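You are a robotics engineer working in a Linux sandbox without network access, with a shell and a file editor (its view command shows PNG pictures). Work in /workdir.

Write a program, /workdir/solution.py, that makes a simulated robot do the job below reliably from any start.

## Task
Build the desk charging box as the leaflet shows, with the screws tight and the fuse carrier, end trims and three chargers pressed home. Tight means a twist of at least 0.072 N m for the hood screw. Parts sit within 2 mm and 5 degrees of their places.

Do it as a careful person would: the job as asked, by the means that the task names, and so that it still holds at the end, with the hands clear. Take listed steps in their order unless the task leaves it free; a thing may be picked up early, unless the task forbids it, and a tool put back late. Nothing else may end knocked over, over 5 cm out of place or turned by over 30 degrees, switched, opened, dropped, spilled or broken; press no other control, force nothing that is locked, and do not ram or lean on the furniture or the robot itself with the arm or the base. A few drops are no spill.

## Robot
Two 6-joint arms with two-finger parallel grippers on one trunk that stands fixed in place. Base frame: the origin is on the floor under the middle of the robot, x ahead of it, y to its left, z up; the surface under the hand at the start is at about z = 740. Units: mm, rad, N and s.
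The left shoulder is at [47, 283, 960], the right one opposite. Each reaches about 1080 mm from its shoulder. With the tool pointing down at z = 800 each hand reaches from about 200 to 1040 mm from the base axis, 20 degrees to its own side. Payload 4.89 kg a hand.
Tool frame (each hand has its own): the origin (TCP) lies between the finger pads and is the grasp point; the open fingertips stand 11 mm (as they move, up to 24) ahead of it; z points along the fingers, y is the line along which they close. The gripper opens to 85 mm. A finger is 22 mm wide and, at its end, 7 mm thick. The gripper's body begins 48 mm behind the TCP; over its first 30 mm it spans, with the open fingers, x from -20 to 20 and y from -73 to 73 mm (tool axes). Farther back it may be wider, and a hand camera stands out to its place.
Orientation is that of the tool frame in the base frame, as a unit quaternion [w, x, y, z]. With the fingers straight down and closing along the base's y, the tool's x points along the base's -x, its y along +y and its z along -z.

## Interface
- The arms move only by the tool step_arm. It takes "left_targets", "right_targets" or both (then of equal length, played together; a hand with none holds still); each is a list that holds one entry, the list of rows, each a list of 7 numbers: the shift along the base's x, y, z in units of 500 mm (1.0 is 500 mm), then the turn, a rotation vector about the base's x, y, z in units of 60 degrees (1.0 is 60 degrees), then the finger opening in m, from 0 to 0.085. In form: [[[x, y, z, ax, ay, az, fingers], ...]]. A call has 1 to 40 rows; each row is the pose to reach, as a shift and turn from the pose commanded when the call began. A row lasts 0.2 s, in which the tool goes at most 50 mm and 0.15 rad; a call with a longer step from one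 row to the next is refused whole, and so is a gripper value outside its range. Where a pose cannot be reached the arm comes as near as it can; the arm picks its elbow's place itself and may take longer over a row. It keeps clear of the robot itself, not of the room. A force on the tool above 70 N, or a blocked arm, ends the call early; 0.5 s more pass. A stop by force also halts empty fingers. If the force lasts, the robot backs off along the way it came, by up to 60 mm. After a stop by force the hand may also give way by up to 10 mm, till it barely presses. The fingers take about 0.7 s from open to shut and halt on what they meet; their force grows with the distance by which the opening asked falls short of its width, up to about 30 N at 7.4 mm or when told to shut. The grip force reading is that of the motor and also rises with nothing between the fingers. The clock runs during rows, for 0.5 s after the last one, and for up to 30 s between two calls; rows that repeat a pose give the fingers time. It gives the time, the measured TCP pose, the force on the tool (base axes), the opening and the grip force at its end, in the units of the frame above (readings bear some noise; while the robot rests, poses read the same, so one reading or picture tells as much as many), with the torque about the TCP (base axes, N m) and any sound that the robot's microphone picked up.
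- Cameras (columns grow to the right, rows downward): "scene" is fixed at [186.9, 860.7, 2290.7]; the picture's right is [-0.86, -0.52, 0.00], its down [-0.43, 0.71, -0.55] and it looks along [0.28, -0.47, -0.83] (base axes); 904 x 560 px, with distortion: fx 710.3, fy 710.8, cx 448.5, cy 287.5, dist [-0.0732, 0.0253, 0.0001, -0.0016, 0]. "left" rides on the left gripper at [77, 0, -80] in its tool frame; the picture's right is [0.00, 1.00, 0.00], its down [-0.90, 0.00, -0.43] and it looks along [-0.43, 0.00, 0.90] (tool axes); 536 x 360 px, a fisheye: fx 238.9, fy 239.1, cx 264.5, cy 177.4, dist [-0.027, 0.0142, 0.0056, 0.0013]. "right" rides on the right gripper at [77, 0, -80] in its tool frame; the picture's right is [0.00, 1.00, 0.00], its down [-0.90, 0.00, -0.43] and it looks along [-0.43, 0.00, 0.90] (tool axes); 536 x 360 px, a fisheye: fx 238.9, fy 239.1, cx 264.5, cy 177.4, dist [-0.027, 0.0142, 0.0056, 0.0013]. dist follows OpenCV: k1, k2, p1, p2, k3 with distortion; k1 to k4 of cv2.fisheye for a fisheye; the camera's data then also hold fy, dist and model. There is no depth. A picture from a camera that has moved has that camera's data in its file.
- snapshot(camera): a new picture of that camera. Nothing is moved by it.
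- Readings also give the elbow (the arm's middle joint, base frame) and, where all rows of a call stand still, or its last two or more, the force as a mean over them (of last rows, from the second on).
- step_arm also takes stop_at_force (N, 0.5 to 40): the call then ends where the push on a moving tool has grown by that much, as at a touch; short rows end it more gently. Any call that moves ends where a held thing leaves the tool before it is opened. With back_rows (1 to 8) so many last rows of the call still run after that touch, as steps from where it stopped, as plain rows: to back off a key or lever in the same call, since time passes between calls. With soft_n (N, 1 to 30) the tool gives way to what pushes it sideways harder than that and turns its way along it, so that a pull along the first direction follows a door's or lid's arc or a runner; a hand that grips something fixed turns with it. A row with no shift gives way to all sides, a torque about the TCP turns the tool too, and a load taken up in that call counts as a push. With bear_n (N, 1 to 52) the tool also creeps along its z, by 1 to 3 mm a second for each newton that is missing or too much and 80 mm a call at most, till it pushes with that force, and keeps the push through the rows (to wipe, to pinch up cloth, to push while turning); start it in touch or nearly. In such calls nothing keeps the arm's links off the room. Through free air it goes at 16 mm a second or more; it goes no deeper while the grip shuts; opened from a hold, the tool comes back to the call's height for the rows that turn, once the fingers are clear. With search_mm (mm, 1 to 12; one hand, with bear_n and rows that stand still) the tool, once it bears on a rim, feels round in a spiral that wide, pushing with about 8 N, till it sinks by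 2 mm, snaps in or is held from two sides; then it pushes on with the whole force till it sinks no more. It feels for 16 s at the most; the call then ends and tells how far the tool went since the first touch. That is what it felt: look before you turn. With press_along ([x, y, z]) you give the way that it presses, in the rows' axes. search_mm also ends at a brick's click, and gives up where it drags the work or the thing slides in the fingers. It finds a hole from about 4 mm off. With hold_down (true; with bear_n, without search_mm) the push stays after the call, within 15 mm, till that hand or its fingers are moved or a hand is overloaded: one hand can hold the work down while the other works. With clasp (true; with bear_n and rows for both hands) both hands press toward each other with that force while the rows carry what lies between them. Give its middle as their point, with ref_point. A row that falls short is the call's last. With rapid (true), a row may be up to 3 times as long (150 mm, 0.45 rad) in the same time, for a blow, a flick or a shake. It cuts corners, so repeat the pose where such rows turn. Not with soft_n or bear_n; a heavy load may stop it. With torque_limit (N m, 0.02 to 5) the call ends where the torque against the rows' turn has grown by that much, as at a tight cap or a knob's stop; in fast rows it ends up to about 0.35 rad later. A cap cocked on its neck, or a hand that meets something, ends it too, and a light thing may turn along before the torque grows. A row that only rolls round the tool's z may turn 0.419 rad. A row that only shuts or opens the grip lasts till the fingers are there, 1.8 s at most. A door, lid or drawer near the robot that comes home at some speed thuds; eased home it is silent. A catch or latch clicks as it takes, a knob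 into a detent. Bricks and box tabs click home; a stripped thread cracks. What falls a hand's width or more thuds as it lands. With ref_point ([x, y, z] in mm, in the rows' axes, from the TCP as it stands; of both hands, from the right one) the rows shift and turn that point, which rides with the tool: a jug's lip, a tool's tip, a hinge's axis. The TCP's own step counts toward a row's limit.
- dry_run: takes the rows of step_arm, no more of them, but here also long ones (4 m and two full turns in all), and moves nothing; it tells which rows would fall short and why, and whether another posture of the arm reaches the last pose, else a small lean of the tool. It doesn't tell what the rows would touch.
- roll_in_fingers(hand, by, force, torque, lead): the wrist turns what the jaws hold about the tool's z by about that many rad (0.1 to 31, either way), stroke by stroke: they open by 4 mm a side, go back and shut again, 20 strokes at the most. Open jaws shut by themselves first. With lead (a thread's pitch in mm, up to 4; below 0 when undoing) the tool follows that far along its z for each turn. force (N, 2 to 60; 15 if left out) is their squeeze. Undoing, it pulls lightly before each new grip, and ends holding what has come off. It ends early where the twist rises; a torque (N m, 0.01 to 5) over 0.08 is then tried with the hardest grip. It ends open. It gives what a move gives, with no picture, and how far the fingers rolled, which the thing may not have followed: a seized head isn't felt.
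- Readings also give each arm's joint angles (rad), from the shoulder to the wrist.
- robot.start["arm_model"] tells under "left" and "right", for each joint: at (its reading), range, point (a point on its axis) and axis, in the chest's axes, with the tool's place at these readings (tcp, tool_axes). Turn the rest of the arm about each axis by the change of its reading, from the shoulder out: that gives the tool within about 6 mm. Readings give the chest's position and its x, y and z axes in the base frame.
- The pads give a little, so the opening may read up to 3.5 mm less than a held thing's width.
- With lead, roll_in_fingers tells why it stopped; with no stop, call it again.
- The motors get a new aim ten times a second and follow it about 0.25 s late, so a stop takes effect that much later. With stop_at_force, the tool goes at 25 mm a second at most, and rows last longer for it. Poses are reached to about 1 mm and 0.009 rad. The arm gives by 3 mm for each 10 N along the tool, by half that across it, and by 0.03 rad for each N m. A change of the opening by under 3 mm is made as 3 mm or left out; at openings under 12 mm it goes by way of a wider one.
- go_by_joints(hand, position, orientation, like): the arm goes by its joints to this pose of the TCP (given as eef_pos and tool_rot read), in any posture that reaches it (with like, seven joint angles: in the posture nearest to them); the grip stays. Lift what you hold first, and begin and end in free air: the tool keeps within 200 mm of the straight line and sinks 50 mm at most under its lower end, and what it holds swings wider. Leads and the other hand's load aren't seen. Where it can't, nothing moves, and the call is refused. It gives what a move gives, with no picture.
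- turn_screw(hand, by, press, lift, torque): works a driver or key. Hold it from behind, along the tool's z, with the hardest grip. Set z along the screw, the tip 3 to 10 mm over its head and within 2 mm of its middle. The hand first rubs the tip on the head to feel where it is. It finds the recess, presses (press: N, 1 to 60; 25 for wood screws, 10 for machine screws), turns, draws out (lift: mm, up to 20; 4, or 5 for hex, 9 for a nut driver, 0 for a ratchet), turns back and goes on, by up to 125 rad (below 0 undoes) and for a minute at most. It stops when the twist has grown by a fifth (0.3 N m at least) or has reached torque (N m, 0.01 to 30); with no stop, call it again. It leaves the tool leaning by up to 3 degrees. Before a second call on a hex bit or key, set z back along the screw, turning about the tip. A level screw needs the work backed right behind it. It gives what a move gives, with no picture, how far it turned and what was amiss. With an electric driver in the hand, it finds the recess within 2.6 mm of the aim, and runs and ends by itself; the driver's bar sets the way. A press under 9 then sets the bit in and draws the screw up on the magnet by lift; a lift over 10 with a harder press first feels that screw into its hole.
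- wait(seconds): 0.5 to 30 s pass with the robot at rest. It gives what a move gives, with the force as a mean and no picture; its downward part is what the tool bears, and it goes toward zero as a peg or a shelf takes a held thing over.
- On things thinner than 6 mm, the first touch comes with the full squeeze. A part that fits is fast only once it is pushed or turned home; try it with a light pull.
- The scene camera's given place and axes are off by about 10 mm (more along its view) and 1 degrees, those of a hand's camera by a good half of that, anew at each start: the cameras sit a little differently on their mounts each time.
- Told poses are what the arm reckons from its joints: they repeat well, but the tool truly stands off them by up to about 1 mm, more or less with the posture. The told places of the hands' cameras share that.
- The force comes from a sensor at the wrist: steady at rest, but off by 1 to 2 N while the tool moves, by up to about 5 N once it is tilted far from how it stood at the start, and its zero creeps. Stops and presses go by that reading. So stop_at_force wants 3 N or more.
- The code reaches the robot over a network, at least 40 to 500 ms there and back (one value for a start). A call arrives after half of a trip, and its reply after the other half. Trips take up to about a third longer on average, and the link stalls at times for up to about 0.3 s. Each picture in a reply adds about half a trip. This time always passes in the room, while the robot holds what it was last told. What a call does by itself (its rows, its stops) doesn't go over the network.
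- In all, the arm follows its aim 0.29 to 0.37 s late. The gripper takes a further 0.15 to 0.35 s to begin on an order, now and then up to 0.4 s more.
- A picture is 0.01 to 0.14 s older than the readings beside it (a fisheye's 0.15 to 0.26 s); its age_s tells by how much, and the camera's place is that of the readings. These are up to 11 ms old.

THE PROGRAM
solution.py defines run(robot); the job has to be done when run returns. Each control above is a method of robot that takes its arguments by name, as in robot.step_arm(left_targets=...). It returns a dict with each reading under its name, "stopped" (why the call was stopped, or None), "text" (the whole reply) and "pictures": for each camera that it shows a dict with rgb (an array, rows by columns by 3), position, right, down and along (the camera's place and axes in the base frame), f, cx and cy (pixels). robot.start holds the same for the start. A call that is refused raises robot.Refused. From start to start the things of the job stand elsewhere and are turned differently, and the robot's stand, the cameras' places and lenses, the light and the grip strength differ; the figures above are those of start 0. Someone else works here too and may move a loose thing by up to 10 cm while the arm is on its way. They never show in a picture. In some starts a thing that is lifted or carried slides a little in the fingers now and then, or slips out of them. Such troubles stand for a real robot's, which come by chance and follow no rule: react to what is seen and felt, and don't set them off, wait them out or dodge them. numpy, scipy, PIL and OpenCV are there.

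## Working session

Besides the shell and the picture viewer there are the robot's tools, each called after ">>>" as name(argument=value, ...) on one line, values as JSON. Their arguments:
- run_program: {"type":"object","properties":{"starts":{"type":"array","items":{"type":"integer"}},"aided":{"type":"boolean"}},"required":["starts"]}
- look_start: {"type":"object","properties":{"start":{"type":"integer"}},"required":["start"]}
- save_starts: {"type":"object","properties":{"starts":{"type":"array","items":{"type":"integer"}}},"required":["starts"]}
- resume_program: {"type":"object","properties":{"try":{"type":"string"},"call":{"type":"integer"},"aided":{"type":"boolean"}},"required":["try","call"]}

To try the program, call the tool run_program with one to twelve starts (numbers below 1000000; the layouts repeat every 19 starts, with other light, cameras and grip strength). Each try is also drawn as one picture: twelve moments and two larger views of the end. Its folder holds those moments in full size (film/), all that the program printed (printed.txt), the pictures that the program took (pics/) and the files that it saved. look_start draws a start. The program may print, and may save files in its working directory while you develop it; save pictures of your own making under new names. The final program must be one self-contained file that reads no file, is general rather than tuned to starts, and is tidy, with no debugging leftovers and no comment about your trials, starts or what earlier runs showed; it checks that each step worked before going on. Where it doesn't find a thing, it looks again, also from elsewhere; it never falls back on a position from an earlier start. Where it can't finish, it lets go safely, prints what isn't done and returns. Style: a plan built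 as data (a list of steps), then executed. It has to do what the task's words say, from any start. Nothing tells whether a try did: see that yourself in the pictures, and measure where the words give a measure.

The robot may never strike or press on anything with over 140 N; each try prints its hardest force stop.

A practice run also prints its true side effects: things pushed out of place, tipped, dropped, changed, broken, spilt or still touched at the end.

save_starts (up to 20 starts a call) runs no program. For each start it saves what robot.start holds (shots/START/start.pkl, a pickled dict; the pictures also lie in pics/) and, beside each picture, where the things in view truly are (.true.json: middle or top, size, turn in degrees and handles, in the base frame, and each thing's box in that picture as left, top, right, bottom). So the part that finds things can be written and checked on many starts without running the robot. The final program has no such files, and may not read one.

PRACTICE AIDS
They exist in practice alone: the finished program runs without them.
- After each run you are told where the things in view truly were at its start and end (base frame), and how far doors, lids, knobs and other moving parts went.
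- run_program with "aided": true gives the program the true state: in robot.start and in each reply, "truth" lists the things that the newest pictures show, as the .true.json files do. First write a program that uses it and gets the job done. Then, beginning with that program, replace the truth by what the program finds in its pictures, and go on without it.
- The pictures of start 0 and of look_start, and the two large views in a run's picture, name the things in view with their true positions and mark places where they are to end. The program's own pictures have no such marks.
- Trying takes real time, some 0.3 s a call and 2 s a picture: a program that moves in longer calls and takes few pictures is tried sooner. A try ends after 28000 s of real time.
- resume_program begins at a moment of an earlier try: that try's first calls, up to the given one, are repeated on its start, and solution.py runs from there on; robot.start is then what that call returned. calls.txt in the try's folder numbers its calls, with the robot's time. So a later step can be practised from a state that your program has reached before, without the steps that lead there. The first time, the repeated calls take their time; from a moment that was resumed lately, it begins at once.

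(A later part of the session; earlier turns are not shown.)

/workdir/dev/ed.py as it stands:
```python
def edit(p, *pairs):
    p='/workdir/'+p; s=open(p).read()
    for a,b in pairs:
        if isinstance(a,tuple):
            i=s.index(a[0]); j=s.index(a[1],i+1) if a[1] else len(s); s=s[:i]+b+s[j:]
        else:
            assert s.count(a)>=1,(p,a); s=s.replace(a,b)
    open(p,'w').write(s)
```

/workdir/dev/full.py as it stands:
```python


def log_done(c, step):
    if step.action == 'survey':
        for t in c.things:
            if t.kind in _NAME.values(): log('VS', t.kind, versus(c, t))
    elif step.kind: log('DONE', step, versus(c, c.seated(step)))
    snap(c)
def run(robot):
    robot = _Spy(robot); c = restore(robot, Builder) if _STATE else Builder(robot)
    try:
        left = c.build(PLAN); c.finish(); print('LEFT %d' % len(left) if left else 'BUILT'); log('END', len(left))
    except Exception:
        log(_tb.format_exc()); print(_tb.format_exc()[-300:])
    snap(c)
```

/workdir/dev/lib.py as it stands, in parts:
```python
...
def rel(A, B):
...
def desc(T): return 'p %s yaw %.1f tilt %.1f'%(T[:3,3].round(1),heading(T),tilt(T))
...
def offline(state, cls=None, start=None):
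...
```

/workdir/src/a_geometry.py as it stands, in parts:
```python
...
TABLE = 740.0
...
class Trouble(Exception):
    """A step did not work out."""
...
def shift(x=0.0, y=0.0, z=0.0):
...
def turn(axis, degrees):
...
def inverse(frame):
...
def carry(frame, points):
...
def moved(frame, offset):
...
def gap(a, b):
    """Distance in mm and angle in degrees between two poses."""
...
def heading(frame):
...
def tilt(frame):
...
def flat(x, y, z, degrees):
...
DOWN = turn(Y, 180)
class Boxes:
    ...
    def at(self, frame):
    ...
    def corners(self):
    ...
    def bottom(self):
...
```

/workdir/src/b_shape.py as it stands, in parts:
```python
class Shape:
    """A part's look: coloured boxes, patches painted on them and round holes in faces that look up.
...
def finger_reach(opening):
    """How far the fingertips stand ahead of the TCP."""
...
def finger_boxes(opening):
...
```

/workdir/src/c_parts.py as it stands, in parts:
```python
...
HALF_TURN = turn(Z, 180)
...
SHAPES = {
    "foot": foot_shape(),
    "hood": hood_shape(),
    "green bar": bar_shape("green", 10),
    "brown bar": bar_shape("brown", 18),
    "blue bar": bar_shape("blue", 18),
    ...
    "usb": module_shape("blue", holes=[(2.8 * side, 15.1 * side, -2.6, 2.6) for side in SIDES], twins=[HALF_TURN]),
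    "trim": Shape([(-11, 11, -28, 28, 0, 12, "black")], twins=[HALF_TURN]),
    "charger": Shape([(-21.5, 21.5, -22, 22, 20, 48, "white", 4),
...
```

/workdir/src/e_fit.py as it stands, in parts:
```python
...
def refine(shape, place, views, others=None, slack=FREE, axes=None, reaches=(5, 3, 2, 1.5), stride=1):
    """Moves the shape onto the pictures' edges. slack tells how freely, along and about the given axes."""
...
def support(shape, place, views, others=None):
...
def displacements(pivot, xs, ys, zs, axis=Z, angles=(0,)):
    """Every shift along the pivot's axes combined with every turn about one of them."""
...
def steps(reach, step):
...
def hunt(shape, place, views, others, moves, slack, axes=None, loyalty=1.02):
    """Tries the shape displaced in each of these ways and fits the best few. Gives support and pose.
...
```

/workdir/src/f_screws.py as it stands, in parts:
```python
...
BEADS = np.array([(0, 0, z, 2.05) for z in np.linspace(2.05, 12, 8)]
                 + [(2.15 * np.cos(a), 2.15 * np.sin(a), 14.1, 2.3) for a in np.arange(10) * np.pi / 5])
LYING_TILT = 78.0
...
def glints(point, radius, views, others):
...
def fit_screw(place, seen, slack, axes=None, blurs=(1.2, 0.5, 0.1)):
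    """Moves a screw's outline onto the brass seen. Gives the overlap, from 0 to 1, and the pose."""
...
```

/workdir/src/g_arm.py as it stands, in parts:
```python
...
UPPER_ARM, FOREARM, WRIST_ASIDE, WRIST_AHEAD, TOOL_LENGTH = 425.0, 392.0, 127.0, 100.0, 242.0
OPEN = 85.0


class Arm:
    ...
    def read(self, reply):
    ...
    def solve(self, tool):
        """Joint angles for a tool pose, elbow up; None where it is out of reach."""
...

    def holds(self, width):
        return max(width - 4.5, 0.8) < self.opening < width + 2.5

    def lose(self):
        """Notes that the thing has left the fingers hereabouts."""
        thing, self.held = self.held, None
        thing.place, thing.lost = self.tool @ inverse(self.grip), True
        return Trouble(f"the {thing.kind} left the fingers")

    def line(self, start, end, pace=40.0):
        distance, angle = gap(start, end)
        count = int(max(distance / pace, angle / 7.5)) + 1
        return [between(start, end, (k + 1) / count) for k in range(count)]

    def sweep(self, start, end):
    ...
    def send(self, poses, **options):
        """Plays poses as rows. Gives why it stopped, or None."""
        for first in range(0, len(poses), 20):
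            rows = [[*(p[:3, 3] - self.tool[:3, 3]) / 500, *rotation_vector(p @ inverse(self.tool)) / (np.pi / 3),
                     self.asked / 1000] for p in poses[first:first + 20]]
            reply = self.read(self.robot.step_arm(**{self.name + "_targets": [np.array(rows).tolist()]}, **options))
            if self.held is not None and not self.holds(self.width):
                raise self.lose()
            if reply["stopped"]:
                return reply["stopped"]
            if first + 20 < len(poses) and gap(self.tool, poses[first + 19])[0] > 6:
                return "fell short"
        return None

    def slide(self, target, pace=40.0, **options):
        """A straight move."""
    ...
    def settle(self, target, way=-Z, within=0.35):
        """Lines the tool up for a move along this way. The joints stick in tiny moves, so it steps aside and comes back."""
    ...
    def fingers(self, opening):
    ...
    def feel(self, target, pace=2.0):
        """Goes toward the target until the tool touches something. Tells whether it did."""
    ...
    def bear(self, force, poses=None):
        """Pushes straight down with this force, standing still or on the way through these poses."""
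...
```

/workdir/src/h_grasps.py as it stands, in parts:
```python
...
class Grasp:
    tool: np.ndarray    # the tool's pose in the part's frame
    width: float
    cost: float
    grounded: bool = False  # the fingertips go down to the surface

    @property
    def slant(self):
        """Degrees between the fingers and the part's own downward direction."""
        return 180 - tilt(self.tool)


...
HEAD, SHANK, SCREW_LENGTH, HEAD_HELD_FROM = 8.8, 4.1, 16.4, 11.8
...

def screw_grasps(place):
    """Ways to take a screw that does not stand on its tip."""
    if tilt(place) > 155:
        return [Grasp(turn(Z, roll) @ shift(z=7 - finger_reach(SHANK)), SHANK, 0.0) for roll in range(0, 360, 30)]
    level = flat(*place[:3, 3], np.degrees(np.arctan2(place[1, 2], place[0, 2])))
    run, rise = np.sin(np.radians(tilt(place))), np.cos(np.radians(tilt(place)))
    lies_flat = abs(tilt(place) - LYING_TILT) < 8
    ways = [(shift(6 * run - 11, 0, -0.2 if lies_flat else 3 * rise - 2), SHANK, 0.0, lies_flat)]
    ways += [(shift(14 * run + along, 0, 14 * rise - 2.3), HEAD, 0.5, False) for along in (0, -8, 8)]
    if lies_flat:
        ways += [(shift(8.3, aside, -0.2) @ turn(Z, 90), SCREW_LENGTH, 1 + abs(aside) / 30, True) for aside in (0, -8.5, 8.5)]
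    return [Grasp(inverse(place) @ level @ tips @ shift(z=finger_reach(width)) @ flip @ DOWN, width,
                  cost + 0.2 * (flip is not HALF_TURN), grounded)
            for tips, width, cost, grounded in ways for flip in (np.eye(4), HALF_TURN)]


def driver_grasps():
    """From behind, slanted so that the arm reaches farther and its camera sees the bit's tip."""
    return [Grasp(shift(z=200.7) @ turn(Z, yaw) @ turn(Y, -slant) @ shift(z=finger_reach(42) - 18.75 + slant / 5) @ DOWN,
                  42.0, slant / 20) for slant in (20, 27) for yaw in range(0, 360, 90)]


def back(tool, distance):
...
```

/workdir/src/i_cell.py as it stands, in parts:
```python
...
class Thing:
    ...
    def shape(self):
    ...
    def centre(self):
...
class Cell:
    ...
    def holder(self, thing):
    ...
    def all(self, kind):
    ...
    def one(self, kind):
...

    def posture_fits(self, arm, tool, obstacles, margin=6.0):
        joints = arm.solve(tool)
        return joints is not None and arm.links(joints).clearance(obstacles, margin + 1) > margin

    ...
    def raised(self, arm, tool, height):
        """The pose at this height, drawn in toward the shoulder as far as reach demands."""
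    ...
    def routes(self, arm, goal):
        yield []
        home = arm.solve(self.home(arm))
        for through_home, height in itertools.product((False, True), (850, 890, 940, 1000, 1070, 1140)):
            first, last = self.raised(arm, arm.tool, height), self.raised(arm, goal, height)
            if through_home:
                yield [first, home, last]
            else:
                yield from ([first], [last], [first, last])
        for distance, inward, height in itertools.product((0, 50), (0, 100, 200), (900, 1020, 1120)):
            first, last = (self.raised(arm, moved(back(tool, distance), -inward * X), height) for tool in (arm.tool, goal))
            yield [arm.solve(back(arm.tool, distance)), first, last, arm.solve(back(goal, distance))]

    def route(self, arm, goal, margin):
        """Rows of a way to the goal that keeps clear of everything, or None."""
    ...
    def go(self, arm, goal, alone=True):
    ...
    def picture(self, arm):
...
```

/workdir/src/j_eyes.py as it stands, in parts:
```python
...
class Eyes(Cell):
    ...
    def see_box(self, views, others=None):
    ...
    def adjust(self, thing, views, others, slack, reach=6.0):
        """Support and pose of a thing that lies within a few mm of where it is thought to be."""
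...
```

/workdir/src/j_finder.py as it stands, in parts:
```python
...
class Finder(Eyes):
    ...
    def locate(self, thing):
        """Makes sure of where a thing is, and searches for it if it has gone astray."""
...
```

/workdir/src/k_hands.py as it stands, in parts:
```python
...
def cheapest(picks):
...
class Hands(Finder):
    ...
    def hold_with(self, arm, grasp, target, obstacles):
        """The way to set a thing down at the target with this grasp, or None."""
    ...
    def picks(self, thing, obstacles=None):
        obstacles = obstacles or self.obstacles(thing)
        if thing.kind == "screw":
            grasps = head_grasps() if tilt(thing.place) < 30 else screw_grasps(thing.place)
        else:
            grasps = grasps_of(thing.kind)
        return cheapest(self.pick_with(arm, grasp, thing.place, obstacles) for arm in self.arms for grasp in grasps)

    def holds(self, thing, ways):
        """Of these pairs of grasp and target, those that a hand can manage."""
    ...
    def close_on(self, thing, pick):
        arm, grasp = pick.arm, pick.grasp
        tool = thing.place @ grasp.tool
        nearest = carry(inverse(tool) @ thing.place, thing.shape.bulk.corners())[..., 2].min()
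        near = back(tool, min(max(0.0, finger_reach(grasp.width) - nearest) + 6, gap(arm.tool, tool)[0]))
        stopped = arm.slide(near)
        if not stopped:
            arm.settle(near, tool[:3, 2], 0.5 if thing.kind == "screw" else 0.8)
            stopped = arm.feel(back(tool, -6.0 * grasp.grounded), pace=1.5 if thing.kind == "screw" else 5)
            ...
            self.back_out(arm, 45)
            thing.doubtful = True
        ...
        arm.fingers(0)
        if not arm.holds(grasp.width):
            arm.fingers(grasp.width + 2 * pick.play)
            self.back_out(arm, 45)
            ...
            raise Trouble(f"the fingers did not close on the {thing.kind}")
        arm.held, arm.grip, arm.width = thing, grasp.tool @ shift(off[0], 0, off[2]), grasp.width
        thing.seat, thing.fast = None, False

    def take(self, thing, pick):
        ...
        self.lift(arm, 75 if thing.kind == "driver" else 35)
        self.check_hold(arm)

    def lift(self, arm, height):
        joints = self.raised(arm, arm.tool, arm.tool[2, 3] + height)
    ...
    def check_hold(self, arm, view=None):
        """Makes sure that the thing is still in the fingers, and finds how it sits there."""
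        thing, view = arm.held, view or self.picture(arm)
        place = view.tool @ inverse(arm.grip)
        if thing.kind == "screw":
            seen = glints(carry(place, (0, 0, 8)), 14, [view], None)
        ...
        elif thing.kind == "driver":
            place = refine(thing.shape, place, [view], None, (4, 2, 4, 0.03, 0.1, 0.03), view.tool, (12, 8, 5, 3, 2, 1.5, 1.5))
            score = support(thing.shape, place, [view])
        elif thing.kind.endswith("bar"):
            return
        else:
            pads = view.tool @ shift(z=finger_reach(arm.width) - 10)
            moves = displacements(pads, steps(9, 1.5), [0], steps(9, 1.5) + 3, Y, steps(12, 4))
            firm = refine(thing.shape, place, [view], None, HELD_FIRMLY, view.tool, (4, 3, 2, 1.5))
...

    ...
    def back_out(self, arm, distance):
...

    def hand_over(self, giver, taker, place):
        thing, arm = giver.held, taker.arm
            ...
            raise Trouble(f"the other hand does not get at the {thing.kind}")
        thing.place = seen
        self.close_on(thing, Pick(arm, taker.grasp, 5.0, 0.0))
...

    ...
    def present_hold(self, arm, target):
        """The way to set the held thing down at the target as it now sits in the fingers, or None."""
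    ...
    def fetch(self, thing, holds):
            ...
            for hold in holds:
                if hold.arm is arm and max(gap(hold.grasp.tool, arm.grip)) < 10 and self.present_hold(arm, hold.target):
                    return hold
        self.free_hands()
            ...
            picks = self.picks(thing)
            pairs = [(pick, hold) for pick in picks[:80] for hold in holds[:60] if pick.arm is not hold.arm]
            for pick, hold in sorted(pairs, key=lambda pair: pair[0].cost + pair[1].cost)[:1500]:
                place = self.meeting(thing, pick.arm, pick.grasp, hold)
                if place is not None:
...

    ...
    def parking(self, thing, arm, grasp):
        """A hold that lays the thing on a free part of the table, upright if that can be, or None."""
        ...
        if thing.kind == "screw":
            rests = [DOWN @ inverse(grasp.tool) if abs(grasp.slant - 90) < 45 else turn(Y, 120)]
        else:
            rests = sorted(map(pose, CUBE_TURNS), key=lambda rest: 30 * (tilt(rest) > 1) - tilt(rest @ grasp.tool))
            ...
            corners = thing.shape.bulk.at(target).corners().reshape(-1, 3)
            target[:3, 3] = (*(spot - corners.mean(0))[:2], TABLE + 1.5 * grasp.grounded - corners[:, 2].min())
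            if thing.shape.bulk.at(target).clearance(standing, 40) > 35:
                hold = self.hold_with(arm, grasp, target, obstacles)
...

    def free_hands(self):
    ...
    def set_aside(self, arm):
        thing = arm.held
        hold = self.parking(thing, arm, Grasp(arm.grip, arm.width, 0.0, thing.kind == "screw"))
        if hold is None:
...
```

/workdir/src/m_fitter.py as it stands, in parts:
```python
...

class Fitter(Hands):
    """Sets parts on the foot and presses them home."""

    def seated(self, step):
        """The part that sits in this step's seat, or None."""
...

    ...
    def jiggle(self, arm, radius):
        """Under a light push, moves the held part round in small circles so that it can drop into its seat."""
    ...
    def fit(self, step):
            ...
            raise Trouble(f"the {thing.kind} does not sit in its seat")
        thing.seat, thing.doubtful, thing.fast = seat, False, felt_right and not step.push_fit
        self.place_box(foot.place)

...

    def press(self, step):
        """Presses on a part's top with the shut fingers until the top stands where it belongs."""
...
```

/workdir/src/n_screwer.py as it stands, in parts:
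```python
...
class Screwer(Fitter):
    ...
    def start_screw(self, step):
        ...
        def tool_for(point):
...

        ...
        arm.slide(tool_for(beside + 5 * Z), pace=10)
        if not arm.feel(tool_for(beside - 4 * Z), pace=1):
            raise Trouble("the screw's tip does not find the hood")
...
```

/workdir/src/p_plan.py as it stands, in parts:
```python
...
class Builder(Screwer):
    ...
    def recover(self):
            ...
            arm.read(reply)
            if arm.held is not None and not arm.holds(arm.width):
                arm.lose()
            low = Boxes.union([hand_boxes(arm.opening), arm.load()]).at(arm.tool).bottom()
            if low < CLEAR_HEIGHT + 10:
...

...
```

View /workdir/pics/a.png

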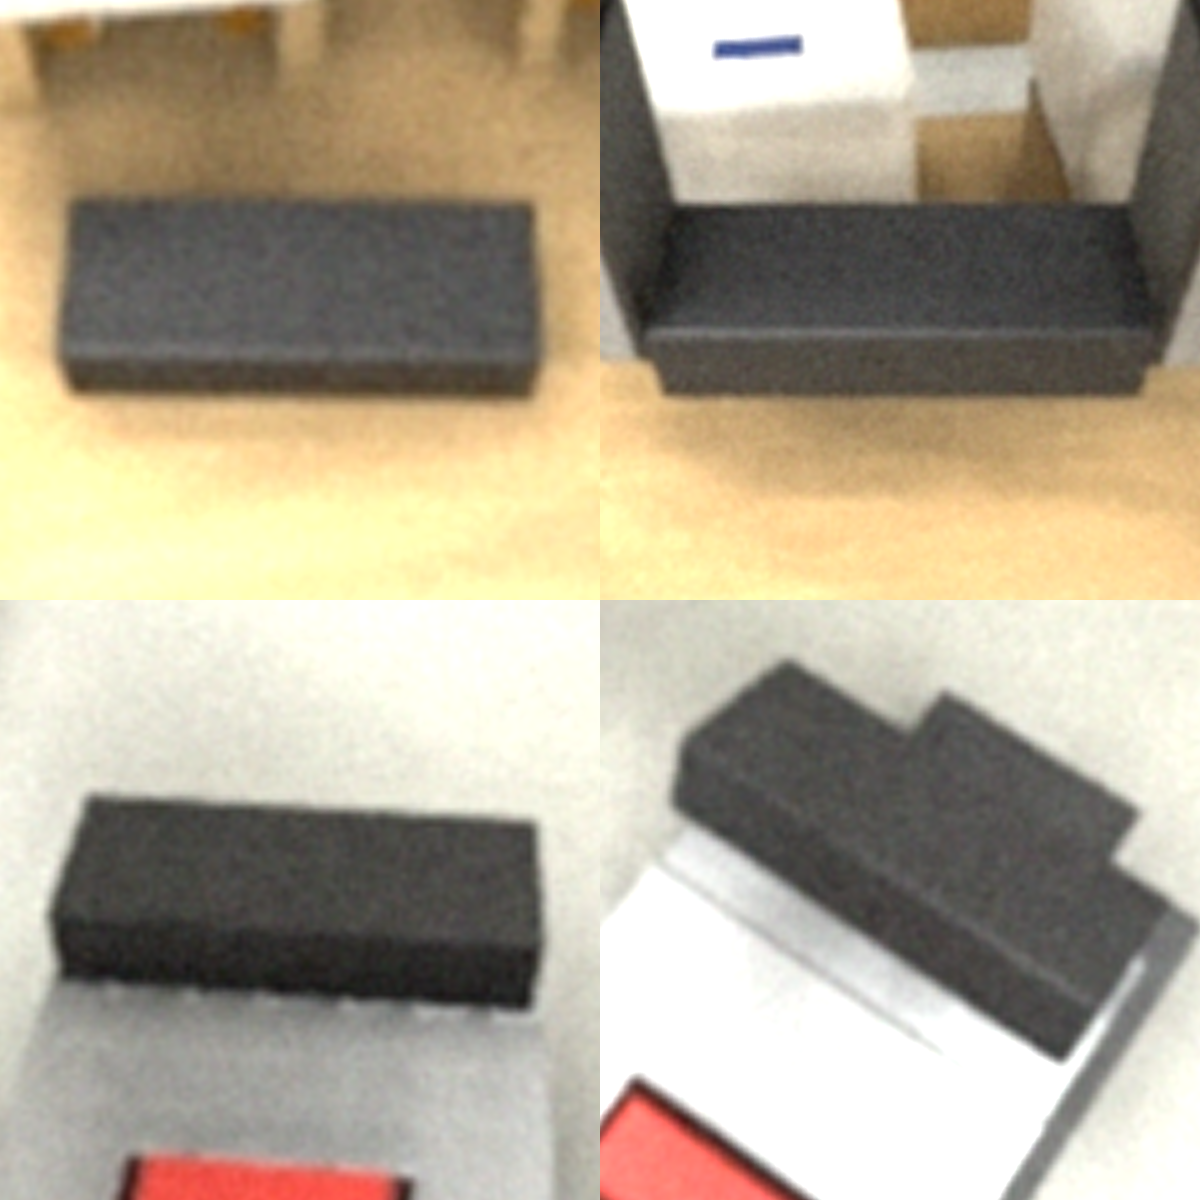

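```bash
cd /workdir; cat > /tmp/e.py <<'E'
exec(open('/workdir/dev/ed.py').read())
edit('src/c_parts.py', ('Shape([(-11, 11, -28, 28, 0, 12, "black")], twins','Shape([(-11, 11, -28, 28, 0, 12, "black", 1.2)], twins'))
edit('src/h_grasps.py',
 ('''    grounded: bool = False  # the fingertips go down to the surface
''','''    grounded: bool = False  # the fingertips go down to the surface
    rough: bool = False     # the thing may turn as the fingers close
'''),
 (('def screw_grasps(place):','def driver_grasps'),'''def pinches(place):
    """Ways to nip a lying screw from any side, good enough to carry it to a free spot."""
    head, grasps = carry(place, 14 * Z), []
    grounded = abs(tilt(place) - LYING_TILT) < 8
    for yaw in range(0, 360, 15):
        level = flat(*head[:2], head[2] - (5.1 if grounded else 2.8), yaw)
        beads = carry(inverse(level) @ place, BEADS[:, :3])
        for lean, corner in ((0, 11), (0, 4), (0, 18), (15, 5), (-15, 5), (30, 2.5), (-30, 2.5)):
            side = np.sign(lean or 1)
            tips = shift(-side * corner) @ turn(Y, -lean) @ shift(11 * side)
            between_pads = abs(beads[:, 0] - tips[0, 3]) < 11 + BEADS[:, 3]
            low, high = (bound((beads[:, 1] + sign * BEADS[:, 3])[between_pads]) for bound, sign in ((min, -1), (max, 1)))
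            tool = level @ shift(y=(low + high) / 2) @ tips @ shift(z=finger_reach(high - low)) @ DOWN
            askew = abs(np.sin(2 * np.radians(yaw - heading(place))))
            cost = 1 + askew + (high - low) / 20 + abs(corner - 11) / 20 + abs(lean) / 60
            grasps.append(Grasp(inverse(place) @ tool, high - low, cost, grounded, True))
    return grasps


def screw_grasps(place):
    """Ways to take a screw that does not stand on its tip."""
    if tilt(place) > 155:
        return [Grasp(turn(Z, roll) @ shift(along, 0, 7 - finger_reach(SHANK)), SHANK, abs(along) / 20)
                for roll in range(0, 360, 10) for along in (0, -7.5, 7.5)]
    level = flat(*place[:3, 3], np.degrees(np.arctan2(place[1, 2], place[0, 2])))
    run, rise = np.sin(np.radians(tilt(place))), np.cos(np.radians(tilt(place)))
    grounded = abs(tilt(place) - LYING_TILT) < 8
    tips = level @ shift(6 * run - 11, 0, -0.2 if grounded else 3 * rise - 2)
    return [Grasp(inverse(place) @ tips @ shift(z=finger_reach(SHANK)) @ flip @ DOWN, SHANK, cost, grounded)
            for flip, cost in ((HALF_TURN, 0.0), (np.eye(4), 0.2))] + pinches(place)


'''))
edit('src/g_arm.py',
 ('''    def holds(self, width):
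        return max(width - 4.5, 0.8) < self.opening < width + 2.5

    def lose(self):
        """Notes that the thing has left the fingers hereabouts."""
        thing, self.held = self.held, None
        thing.place, thing.lost = self.tool @ inverse(self.grip), True
        return Trouble(f"the {thing.kind} left the fingers")
''','''    def holds(self, width):
        return max(width - 4.5, EMPTY) < self.opening < width + 2.5

    def check_fingers(self):
        """Notes it if the held thing has left the fingers or turned between them."""
        thing = self.held
        if thing is None or self.holds(self.width):
            return
        if self.opening > EMPTY:
            self.width = self.opening + 1
            raise Trouble(f"the {thing.kind} turned in the fingers")
        thing.place, thing.lost, self.held = self.tool @ inverse(self.grip), True, None
        raise Trouble(f"the {thing.kind} left the fingers")
'''),
 ('OPEN = 85.0\n','OPEN, EMPTY = 85.0, 1.0\n'),
 ('''            if self.held is not None and not self.holds(self.width):
                raise self.lose()
''','''            self.check_fingers()
'''))
edit('src/p_plan.py',('''            if arm.held is not None and not arm.holds(arm.width):
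                arm.lose()
''','''            with contextlib.suppress(Trouble):
                arm.check_fingers()
'''))
edit('src/i_cell.py',
 ('obstacles, margin=6.0):','obstacles, margin=10.0):'),
 ('''        for distance, inward, height in itertools.product((0, 50), (0, 100, 200), (900, 1020, 1120)):
            first, last = (self.raised(arm, moved(back(tool, distance), -inward * X), height) for tool in (arm.tool, goal))
''','''        for distance, aside, height in itertools.product((0, 50), (70 * Y, -100 * X, -200 * X), (900, 1020, 1120)):
            first, last = (self.raised(arm, moved(back(tool, distance), aside), height) for tool in (arm.tool, goal))
'''))
edit('src/k_hands.py',
 ('''        if not arm.holds(grasp.width):
''','''        width = arm.opening + 1 if grasp.rough else grasp.width
        if not arm.holds(width):
'''),
 ('grasp.tool @ shift(off[0], 0, off[2]), grasp.width\n','grasp.tool @ shift(off[0], 0, off[2]), width\n'),
 ('''        self.check_hold(arm)

    def lift''','''        if not pick.grasp.rough:
            self.check_hold(arm)

    def lift'''),
 ('''            place = refine(thing.shape, place, [view], None, (4, 2, 4, 0.03, 0.1, 0.03), view.tool, (12, 8, 5, 3, 2, 1.5, 1.5))
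            score = support(thing.shape, place, [view])
''','''            moves = displacements(pads, steps(6, 2), [0], steps(12, 1.5) + 3, Y, steps(6, 1.5))
            score, place = hunt(thing.shape, place, [view], None, moves, (4, 2, 4, 0.03, 0.1, 0.03), view.tool)
'''),
 ('''            pads = view.tool @ shift(z=finger_reach(arm.width) - 10)
''',''),
 ('''        place = view.tool @ inverse(arm.grip)
        if thing.kind == "screw":''','''        place, pads = view.tool @ inverse(arm.grip), view.tool @ shift(z=finger_reach(arm.width) - 10)
        if thing.kind == "screw":'''),
 (('    def hand_over(self','        thing.place = seen'),'''    def feel_head(self, arm, screw, grasp):
        """Touches the head of a screw that the other hand holds out, as a camera does not tell its depth well enough."""
        tool = screw.place @ grasp.tool
        touching = back(tool, SCREW_LENGTH - HEAD_HELD_FROM + finger_reach(0) - finger_reach(HEAD))
        arm.asked = 0.0
        self.go(arm, back(tool, 25), alone=False)
        arm.slide(back(touching, 5), pace=8)
        if not arm.feel(back(touching, -5), pace=0.7):
            self.back_out(arm, 45)
            raise Trouble("the other hand does not find the screw's head")
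        log("  head felt", (inverse(touching) @ arm.tool)[:3, 3].round(1))
        screw.place = screw.place @ shift(z=-(inverse(touching) @ arm.tool)[2, 3])
        self.back_out(arm, 8)

    def hand_over(self, giver, taker, place):
        thing, arm = giver.held, taker.arm
        log("hand over to", taker.grasp.width, desc(taker.grasp.tool), "at", desc(place))
        self.go(giver, place @ giver.grip)
        self.check_hold(giver)
        thing.place = giver.tool @ inverse(giver.grip)
        tool, views = thing.place @ taker.grasp.tool, []
        if thing.kind == "screw":
            self.feel_head(arm, thing, taker.grasp)
            arm.fingers(HEAD + 10)
            score, seen = fit_screw(thing.place, glints(thing.centre, 14, [self.picture(arm)], None),
                                    (3, 3, 0.01, 0.01, 0.01, 0.01), thing.place, (2, 1.2, 0.5, 0.1))
        else:
            arm.asked = min(OPEN, taker.grasp.width + 10)
            for roll in (-50 * np.sign(arm.solve(tool)[5] + 1e-6), 0):
                with contextlib.suppress(NoWay):
                    self.go(arm, back(tool, 60) @ turn(Z, roll), alone=False)
                    views.append(self.picture(arm))
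            score, seen = self.adjust(thing, views, None, (3, 3, 3, 0.03, 0.03, 0.03))
        log("  taker sees %.2f" % score, rel(thing.place, seen))
        if score < 0.3 * 0.8 ** self.troubles or gap(arm.tool, tool)[0] > 70:
            raise Trouble(f"the other hand does not get at the {thing.kind}")
'''),
 ('''                if hold.arm is arm and max(gap(hold.grasp.tool, arm.grip)) < 10 and self.present_hold(arm, hold.target):
''','''                if (hold.arm is arm and arm.holds(hold.grasp.width) and max(gap(hold.grasp.tool, arm.grip)) < 10
                        and self.present_hold(arm, hold.target)):
'''),
 ('''            pairs = [(pick, hold) for pick in picks[:80] for hold in holds[:60] if pick.arm is not hold.arm]
''','''            pairs = [(pick, hold) for pick in picks[:80] for hold in holds[:60]
                     if pick.arm is not hold.arm and not pick.grasp.rough]
'''),
 ('''            rests = [DOWN @ inverse(grasp.tool) if abs(grasp.slant - 90) < 45 else turn(Y, 120)]
''','''            rests = [DOWN @ inverse(grasp.tool)]
'''),
 ('''            target[:3, 3] = (*(spot - corners.mean(0))[:2], TABLE + 1.5 * grasp.grounded - corners[:, 2].min())
''','''            lowest = min(corners[:, 2].min(), finger_boxes(grasp.width).at(target @ grasp.tool).bottom() - 2 if small else np.inf)
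            target[:3, 3] = (*(spot - corners.mean(0))[:2], TABLE - lowest)
'''),
 ('''        if thing.kind == "screw":
            rests = [DOWN''','''        small = thing.kind == "screw"
        if small:
            rests = [DOWN'''),
 ('Grasp(arm.grip, arm.width, 0.0, thing.kind == "screw"))','Grasp(arm.grip, arm.width, 0.0))'),
)
edit('src/n_screwer.py',('tool_for(beside - 4 * Z), pace=1)','tool_for(beside - 5 * Z), pace=1)'))
E
python3 /tmp/e.py; cat > dev/sc2.py <<'E'
import sys; exec(open('/workdir/dev/lib.py').read())
log=lambda *a:None
runs=sys.argv[1:]
for r in runs:
    f=sorted(glob.glob(f'/workdir/runs/{r}/state_*.pkl'))[0]
    try: c=offline(f,Builder)
    except Exception as e: print(r,e); continue
    c.things=[t for t in c.things if t.kind in SHAPES]
    for t in c.all('screw'):
        if t.seat is None and not c.holder(t) and not t.lost and (tilt(t.place)>30 or t.centre[2]<752):
            t0=time.time(); p=c.picks(t); t1=time.time()
            ok=[q for q in p[:3] if c.route(q.arm,back(t.place@q.grasp.tool,35),7)]
            park=c.parking(t,p[0].arm,p[0].grasp) if p else None
            print(r,t.centre.round(),'tilt %.0f'%tilt(t.place),len(p),[(q.arm.name[0],round(q.grasp.width,1),q.play,'R' if q.grasp.rough else '', round(180-tilt(t.place@q.grasp.tool))) for q in p[:3]],'routes',len(ok),'park',park and park.target[:3,3].round(),'%.1fs'%(t1-t0))
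E
python3 dev/sc2.py 031_start{1,2,4,5,6,7,8,9} 030_start{0,3} 028_start{29,30}
```

```text
031_start1 [ 681. -294.  756.] tilt 78 0 [] routes 0 park None 0.6s
031_start1 [ 676. -339.  756.] tilt 78 0 [] routes 0 park None 0.5s
031_start1 [ 546. -543.  744.] tilt 78 0 [] routes 0 park None 0.2s
031_start2 [ 629. -384.  756.] tilt 78 2 [('r', 4.1, 7.0, '', 0), ('r', 4.1, 7.0, '', 0)] routes 2 park [ 510. -311.  742.] 0.5s
031_start2 [ 733. -301.  756.] tilt 78 0 [] routes 0 park None 0.5s
031_start4 [ 688. -465.  756.] tilt 78 2 [('r', 4.1, 7.0, '', 0), ('r', 4.1, 7.0, '', 0)] routes 2 park [ 527. -412.  742.] 0.5s
031_start4 [ 653. -388.  744.] tilt 78 0 [] routes 0 park None 0.6s
031_start5 [ 558. -381.  744.] tilt 78 0 [] routes 0 park None 0.5s
031_start6 [ 680. -296.  756.] tilt 78 0 [] routes 0 park None 0.6s
031_start6 [ 558. -274.  744.] tilt 78 0 [] routes 0 park None 0.9s
031_start6 [ 594. -460.  756.] tilt 78 2 [('r', 4.1, 7.0, '', 0), ('r', 4.1, 7.0, '', 0)] routes 2 park [ 457. -331.  742.] 0.5s
031_start7 [ 737. -512.  756.] tilt 78 0 [] routes 0 park None 0.4s
031_start8 [ 558. -201.  748.] tilt 180 7 [('r', 4.1, 7.0, '', 0), ('l', 4.1, 7.0, '', 0), ('l', 4.1, 7.0, '', 0)] routes 3 park [ 452. -288.  756.] 0.6s
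031_start8 [ 595. -341.  756.] tilt 78 2 [('r', 4.1, 7.0, '', 0), ('r', 4.1, 7.0, '', 0)] routes 2 park [ 442. -288.  742.] 0.6s
031_start8 [ 751. -136.  744.] tilt 78 0 [] routes 0 park None 0.9s
031_start9 [ 603. -323.  744.] tilt 78 0 [] routes 0 park None 0.8s
031_start9 [ 596. -519.  744.] tilt 78 1 [('r', 4.1, 7.0, '', 0)] routes 1 park [ 461. -288.  742.] 0.5s
030_start0 [ 652. -459.  744.] tilt 78 0 [] routes 0 park None 0.4s
030_start3 [ 735. -534.  744.] tilt 78 2 [('r', 4.1, 4.5, '', 0), ('r', 4.1, 4.5, '', 0)] routes 2 park [ 510. -346.  742.] 0.4s
030_start3 [ 731. -323.  756.] tilt 78 0 [] routes 0 park None 0.6sTraceback (most recent call last):
  File "/workdir/dev/sc2.py", line 5, in <module>
    f=sorted(glob.glob(f'/workdir/runs/{r}/state_*.pkl'))[0]
      ~~~~~~~~~~~~~~~~~~~~~~~~~~~~~~~~~~~~~~~~~~~~~~~~~~~^^^
IndexError: list index out of range
```

```bash
cd /workdir; sed -i 's/head\[2\] - (5.1 if grounded else 2.8)/head[2] - 3/' src/h_grasps.py; python3 dev/sc2.py 031_start{1,2,4,5,6,7,8,9} 030_start{0,3}; ls runs/028_start29 | head -3
```

```text
031_start1 [ 681. -294.  756.] tilt 78 40 [('r', np.float64(8.7), 7.0, 'R', 0), ('r', np.float64(8.7), 7.0, 'R', 0), ('r', np.float64(8.8), 4.5, 'R', 0)] routes 3 park [ 458. -301.  742.] 0.7s
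031_start1 [ 676. -339.  756.] tilt 78 24 [('r', np.float64(8.7), 7.0, 'R', 0), ('r', np.float64(9.6), 7.0, 'R', 0), ('r', np.float64(8.7), 7.0, 'R', 15)] routes 3 park [ 438. -302.  742.] 0.6s
031_start1 [ 546. -543.  744.] tilt 78 36 [('r', np.float64(8.7), 7.0, 'R', 15), ('r', np.float64(8.7), 7.0, 'R', 15), ('r', np.float64(16.6), 7.0, 'R', 15)] routes 3 park [ 458. -303.  745.] 0.2s
031_start2 [ 629. -384.  756.] tilt 78 145 [('r', 4.1, 7.0, '', 0), ('r', 4.1, 7.0, '', 0), ('r', np.float64(8.7), 7.0, 'R', 0)] routes 3 park [ 510. -311.  742.] 0.4s
031_start2 [ 733. -301.  756.] tilt 78 32 [('r', np.float64(15.7), 7.0, 'R', 0), ('r', np.float64(9.4), 7.0, 'R', 0), ('r', np.float64(11.3), 7.0, 'R', 0)] routes 3 park [ 505. -303.  742.] 0.6s
031_start4 [ 688. -465.  756.] tilt 78 79 [('r', 4.1, 7.0, '', 0), ('r', 4.1, 7.0, '', 0), ('r', np.float64(8.7), 7.0, 'R', 0)] routes 3 park [ 527. -412.  742.] 0.5s
031_start4 [ 653. -388.  744.] tilt 78 27 [('r', np.float64(8.7), 7.0, 'R', 0), ('r', np.float64(8.7), 3.0, 'R', 0), ('r', np.float64(10.0), 7.0, 'R', 0)] routes 3 park [ 557. -412.  742.] 0.6s
031_start5 [ 558. -381.  744.] tilt 78 54 [('r', np.float64(8.7), 7.0, 'R', 0), ('r', np.float64(8.7), 7.0, 'R', 0), ('r', np.float64(8.7), 7.0, 'R', 0)] routes 3 park [ 437. -286.  742.] 0.5s
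031_start6 [ 680. -296.  756.] tilt 78 36 [('r', np.float64(16.6), 7.0, 'R', 0), ('r', np.float64(16.6), 7.0, 'R', 0), ('r', np.float64(16.6), 7.0, 'R', 15)] routes 3 park [ 447. -341.  742.] 0.7s
031_start6 [ 558. -274.  744.] tilt 78 15 [('r', np.float64(8.5), 7.0, 'R', 0), ('l', np.float64(8.5), 7.0, 'R', 0), ('l', np.float64(8.5), 7.0, 'R', 0)] routes 3 park [ 457. -298.  742.] 0.9s
031_start6 [ 594. -460.  756.] tilt 78 133 [('r', 4.1, 7.0, '', 0), ('r', 4.1, 7.0, '', 0), ('r', np.float64(8.7), 7.0, 'R', 0)] routes 3 park [ 457. -331.  742.] 0.3s
031_start7 [ 737. -512.  756.] tilt 78 41 [('r', np.float64(8.7), 7.0, 'R', 0), ('r', np.float64(8.7), 7.0, 'R', 0), ('r', np.float64(8.7), 7.0, 'R', 0)] routes 3 park [ 503. -378.  742.] 0.4s
031_start8 [ 558. -201.  748.] tilt 180 7 [('r', 4.1, 7.0, '', 0), ('l', 4.1, 7.0, '', 0), ('l', 4.1, 7.0, '', 0)] routes 3 park [ 452. -288.  756.] 0.7s
031_start8 [ 595. -341.  756.] tilt 78 164 [('r', 4.1, 7.0, '', 0), ('r', 4.1, 7.0, '', 0), ('r', np.float64(8.7), 7.0, 'R', 0)] routes 3 park [ 442. -288.  742.] 0.4s
031_start8 [ 751. -136.  744.] tilt 78 26 [('r', np.float64(16.5), 7.0, 'R', 0), ('l', np.float64(16.5), 7.0, 'R', 0), ('l', np.float64(16.5), 7.0, 'R', 0)] routes 3 park [ 454. -278.  742.] 0.9s
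031_start9 [ 603. -323.  744.] tilt 78 13 [('r', np.float64(16.5), 7.0, 'R', 0), ('l', np.float64(16.5), 7.0, 'R', 0), ('l', np.float64(16.5), 7.0, 'R', 0)] routes 3 park [ 503. -358.  742.] 0.8s
031_start9 [ 596. -519.  744.] tilt 78 69 [('r', 4.1, 7.0, '', 0), ('r', np.float64(16.6), 7.0, 'R', 0), ('r', np.float64(16.6), 7.0, 'R', 0)] routes 3 park [ 461. -288.  742.] 0.4s
030_start0 [ 652. -459.  744.] tilt 78 33 [('r', np.float64(8.7), 7.0, 'R', 0), ('r', np.float64(8.7), 7.0, 'R', 0), ('r', np.float64(8.7), 7.0, 'R', 0)] routes 3 park [ 561. -301.  742.] 0.4s
030_start3 [ 735. -534.  744.] tilt 78 30 [('r', 4.1, 4.5, '', 0), ('r', 4.1, 4.5, '', 0), ('r', np.float64(16.6), 4.5, 'R', 0)] routes 3 park [ 510. -346.  742.] 0.4s
030_start3 [ 731. -323.  756.] tilt 78 27 [('r', np.float64(11.5), 7.0, 'R', 0), ('r', np.float64(8.8), 7.0, 'R', 15), ('r', np.float64(13.8), 7.0, 'R', 0)] routes 3 park [ 509. -351.  742.] 0.5s
calls.txt
film
film.png
```

```bash
cd /workdir; for s in 1 2 7; do grep -n "STEP\|heard" runs/031_start$s/log.txt | grep -B1 heard | grep -v "^--" | sed 's/F\[.*heard/heard/' | cut -c1-150; done | head -70; cat runs/031_start1/printed.txt | tail -12
```

```text
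714:[428 1073s] STEP press fuse carrier (-118.5, 0, 21.7) 0
729:[438 1093s]     step_arm 15 {'bear_n': 50, 'press_along': [0, 0, -1]} l [607.2, 103.3, 814.8] heard: snap | stops so far: 1, the hardest at 70 N |
528:[310 849s] STEP press fuse carrier (-118.5, 0, 21.7) 1
536:[316 861s]     step_arm 15 {'bear_n': 38, 'press_along': [0, 0, -1]} r [602.0, -44.7, 813.4] heard: snap
1114:[646 1458s] STEP tighten screw (-160, -15, 35.0) 0
1159:[675 1507s]     step_arm 10 {'bear_n': 14, 'press_along': [0, 0, -1]} r [626.4, -79.4, 990.7] heard: click
1272:[738 1657s] STEP tighten screw (-160, 15, 35.0) 2
1292:[749 1677s]     step_arm 10 {'bear_n': 14, 'press_along': [0, 0, -1]} r [595.1, -90.5, 999.7] heard: click
553:[346 890s] STEP fit fuse carrier (-118.5, 0, 21.7) 0
609:[376 945s]     step_arm 10 {'bear_n': 16, 'press_along': [0, 0, -1]} l [539.8, -177.5, 802.6] heard: snap
1630:[942 1948s] STEP tighten screw (-160, -15, 35.0) 0
1675:[971 2003s]     step_arm 10 {'bear_n': 14, 'press_along': [0, 0, -1]} r [546.7, -222.1, 989.9] heard: click
1688:[976 2013s] STEP tighten screw (-160, 15, 35.0) 0
1709:[987 2035s]     step_arm 10 {'bear_n': 14, 'press_along': [0, 0, -1]} r [518.4, -218.5, 989.7] heard: click
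1724:[993 2046s] STEP tighten screw (178, -15, 35.0) 0
1740:[1001 2070s]     step_arm 10 {'bear_n': 14, 'press_along': [0, 0, -1]} r [583.1, 112.4, 989.7] heard: click
1751:[1005 2080s] STEP tighten screw (178, 15, 35.0) 0
1770:[1015 2099s]     step_arm 10 {'bear_n': 14, 'press_along': [0, 0, -1]} r [553.0, 116.2, 989.9] heard: click
1876:[1072 2189s] STEP fit trim (-160, 0, 47.0) 1
1926:[1099 2235s]     step_arm 10 {'bear_n': 24, 'press_along': [0, 0, -1]} r [535.2, -219.5, 814.0] heard: snap
1953:[1113 2259s] STEP fit trim (178, 0, 47.0) 0
1996:[1134 2307s]     step_arm 10 {'bear_n': 16, 'press_along': [0, 0, -1]} r [571.4, 116.5, 816.1] heard: snap
2028:[1152 2347s] STEP fit charger (-18, 0, 29) 0
2070:[1173 2392s]     step_arm 10 {'bear_n': 16, 'press_along': [0, 0, -1]} r [551.2, -79.9, 815.4] heard: snap
2100:[1189 2425s] STEP fit charger (34, 0, 29) 0
2149:[1214 2482s]     step_arm 10 {'bear_n': 24, 'press_along': [0, 0, -1]} r [557.2, -25.0, 814.8] heard: snap
2177:[1229 2513s] STEP fit charger (86, 0, 29) 0
2221:[1251 2563s]     step_arm 10 {'bear_n': 24, 'press_along': [0, 0, -1]} r [562.5, 26.6, 814.9] heard: snap
fit fuse carrier: the fuse carrier does not go into its seat
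fit fuse carrier: the fuse carrier has slid too far in the fingers
fit switch: the other hand does not get at the switch
start screw screw: the screw's tip does not find the hood
start screw screw: the screw's tip does not find the hood
start screw screw: there is no free spot for the screw
start screw screw: there is no free spot for the screw
start screw screw: there is no free spot for the screw
start screw screw: there is no free spot for the screw
start screw screw: there is no free spot for the screw
LEFT 17
```

```bash
cd /workdir; cat > /tmp/e.py <<'E'
exec(open('/workdir/dev/ed.py').read())
edit('src/m_fitter.py',
 ('thing.seat, thing.doubtful, thing.fast = seat, False, felt_right and not step.push_fit','thing.seat, thing.doubtful = seat, False'),
 (('    def press(self, step):',None),'''    def push_down(self, thing, step, along):
        """Presses on a spot of a part's top with the shut fingers. Gives how far it then stands above where it belongs."""
        foot, top = self.one("foot"), thing.seat @ shift(along, 0, thing.shape.high[2])
        ways = [Grasp(turn(Z, yaw) @ shift(z=finger_reach(0)) @ DOWN, 0.0, 0.0) for yaw in range(0, 360, 90)]
        target, obstacles = moved(foot.place @ top, 2 * Z), self.obstacles(thing)
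        holds = cheapest(self.hold_with(arm, way, target, obstacles) for arm in self.arms for way in ways)
        if not holds:
            raise Trouble(f"no hand gets at the {thing.kind} to press it")
        hold = min(holds, key=lambda hold: hold.cost + sum(gap(hold.arm.tool, target @ hold.grasp.tool)) / 400)
        arm, arm.asked = hold.arm, 0.0
        self.go(arm, moved(foot.place @ top @ hold.grasp.tool, (step.depth + 15) * Z))
        self.see_box([self.picture(arm)])
        tool = foot.place @ top @ hold.grasp.tool
        arm.slide(moved(tool, (step.depth + 2) * Z), pace=10)
        touched = arm.feel(moved(tool, -4 * Z), pace=2)
        log("  press touch", (arm.tool - tool)[:3, 3].round(1))
        for attempt, force in enumerate((33, 42) if step.push_fit else (12,)):
            if touched and arm.tool[2, 3] - tool[2, 3] < SEATED and (attempt or not step.push_fit):
                break
            arm.bear(force, [arm.tool] * 15)
            log("  pressed", (arm.tool - tool)[:3, 3].round(1), arm.force)
            arm.slide(moved(tool, max(5, arm.tool[2, 3] - tool[2, 3] + 4) * Z), pace=5)
            touched = arm.feel(moved(tool, -4 * Z), pace=1.5)
        height = arm.tool[2, 3] - tool[2, 3]
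        log("PRESSED", thing.kind, touched, "%.1f" % height)
        self.back_out(arm, 40)
        return height

    def press(self, step):
        """Presses a part home, a bar at both ends, and feels whether it is."""
        thing = self.seated(step)
        self.free_hands()
        self.locate(self.one("foot"))
        spots = (0,) if step.push_fit else (-105, 105)
        heights = [self.push_down(thing, step, along) for along in spots]
        thing.fast = max(heights) < SEATED and min(heights) > -3
        if not thing.fast:
            rise = heights[-1] - heights[0]
            thing.place = thing.place @ shift(np.clip(rise, -4, 4), 0, np.mean(heights)) @ turn(Y, -np.degrees(rise / 210))
            thing.seat, thing.doubtful = None, True
            raise Trouble(f"the {thing.kind} does not go home")
'''),
 ('class Fitter(Hands):','SEATED = 1.3    # a part whose top is felt less than this above where it belongs is home\n\n\nclass Fitter(Hands):'),
)
E
python3 /tmp/e.py; cat dev/build.sh; grep -n "snap \|STEP" runs/031_start7/log.txt | grep -B1 -A1 "fit fuse carrier" | cut -c1-100; cat > dev/x4.py <<'E'


def _experiment(self, arm, seat, mate, height):
    for method in ('search','jiggle'):
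        for dx,dy in [(0,0),(2,0),(-2,0),(3.5,0),(-3.5,0),(0,2),(0,-2),(0,3.5),(0,-3.5)]:
            goal=_aim(self,arm,seat,mate,height)
            g=goal@shift(dx,dy); arm.settle(moved(g,height*Z)); arm.feel(moved(g,-4*Z))
            r=lambda: (inverse(goal)@arm.tool)[:3,3].round(1)*(1,1,-1)
            a=r()
            if method=='search':
                arm.send([arm.tool]*10,bear_n=9,search_mm=5); b=[r()]
            else:
                b=[]
                for rad in (1,2,3.2): self.jiggle(arm,rad); b.append(r())
            log('EXP',method,dx,dy,a,*b,arm.force)
            arm.slide(moved(arm.tool,6*Z),pace=2); log('EXP   up',arm.force); arm.slide(moved(goal,(height+4)*Z),pace=10)
    raise SystemError
_aim=Fitter.aim; Fitter.aim=_experiment
E
cat dev/full.py dev/x4.py > /tmp/x4.py
```

```text
#!/bin/bash
# build.sh [extra dev files... | state.pkl]  -> solution.py
cd /workdir; cat src/*.py > solution.py
for f in "$@"; do
  if [[ $f == *.pkl ]]; then echo "_STATE = '$(base64 -w0 $f)'" >> solution.py; else cat $f >> solution.py; fi
done
python3 -c "import ast;ast.parse(open('/workdir/solution.py').read())" && wc -l solution.py
552:[346 890s] snap 346 {}
553:[346 890s] STEP fit fuse carrier (-118.5, 0, 21.7) 0
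625:[386 962s] snap 386 {}
```

```bash
cd /workdir; dev/build.sh dev/hooks.py /tmp/x4.py runs/031_start7/state_0346.pkl
```

```text
2815 solution.py
```

>>> resume_program(try="031_start7", call=346, aided=true)

```text
start 7: the program ran to its end; ended at 1502 s after 292 calls; force stops 0; side effects: charge fuse is still touched; picture: runs/032_start7/film.png
truly, at the start (base frame, mm): charging box foot middle [551.0, -59.0, 762.0], turned 84.0 degrees; green busbar middle [747.0, -65.0, 767.0], turned -90.0 degrees; brown busbar middle [783.0, -65.0, 771.0], turned -90.0 degrees; blue busbar middle [819.0, -65.0, 771.0], turned -90.0 degrees; fuse block middle [670.0, 269.0, 765.0], turned 32.0 degrees; switch module middle [727.0, 359.0, 774.0], turned 163.0 degrees; socket module middle [864.0, 369.0, 772.0], turned -78.0 degrees; socket module middle [848.0, 285.0, 772.0], turned -87.0 degrees; socket module middle [852.0, 220.0, 772.0], turned -87.0 degrees; usb module middle [664.0, 121.0, 761.0], turned 118.0 degrees; window hood middle [883.0, -65.0, 775.0], turned -90.0 degrees; fuse carrier middle [697.0, 210.0, 758.0], turned 41.0 degrees; hood screw middle [640.0, -330.0, 760.0], turned -90.0 degrees; hood screw middle [640.0, -364.0, 760.0], turned -90.0 degrees; hood screw middle [737.0, -511.0, 756.0], turned 16.0 degrees; end trim middle [697.0, -350.0, 758.0], turned 0.0 degrees
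truly, at the end (base frame, mm): charging box foot middle [551.0, -59.0, 762.0], turned 84.0 degrees; green busbar middle [555.0, -24.0, 753.0], turned -96.0 degrees; brown busbar middle [567.0, -26.0, 757.0], turned -96.0 degrees; blue busbar middle [543.0, -23.0, 757.0], turned -96.0 degrees; fuse block middle [532.0, -176.0, 780.0], turned -97.0 degrees; switch module middle [727.0, 359.0, 774.0], turned 163.0 degrees; socket module middle [864.0, 369.0, 772.0], turned -78.0 degrees; socket module middle [848.0, 285.0, 772.0], turned -87.0 degrees; socket module middle [852.0, 220.0, 772.0], turned -87.0 degrees; usb module middle [664.0, 121.0, 761.0], turned 118.0 degrees; window hood middle [883.0, -65.0, 775.0], turned -90.0 degrees; fuse carrier middle [535.0, -177.0, 802.0], turned -96.0 degrees; hood screw middle [640.0, -364.0, 760.0], turned -90.0 degrees; hood screw middle [640.0, -398.0, 760.0], turned -90.0 degrees; hood screw middle [737.0, -511.0, 756.0], turned 16.0 degrees; end trim middle [697.0, -350.0, 758.0], turned 0.0 degrees
left))
  File "solution.py", line 2702, in build
    getattr(self, step.action)(step)
    ~~~~~~~~~~~~~~~~~~~~~~~~~~^^^^^^
  File "solution.py", line 2371, in fit
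    goal = self.aim(arm, turned, mate, step.depth + 3)
  File "solution.py", line 2813, in _experiment
    raise SystemError
SystemError
```

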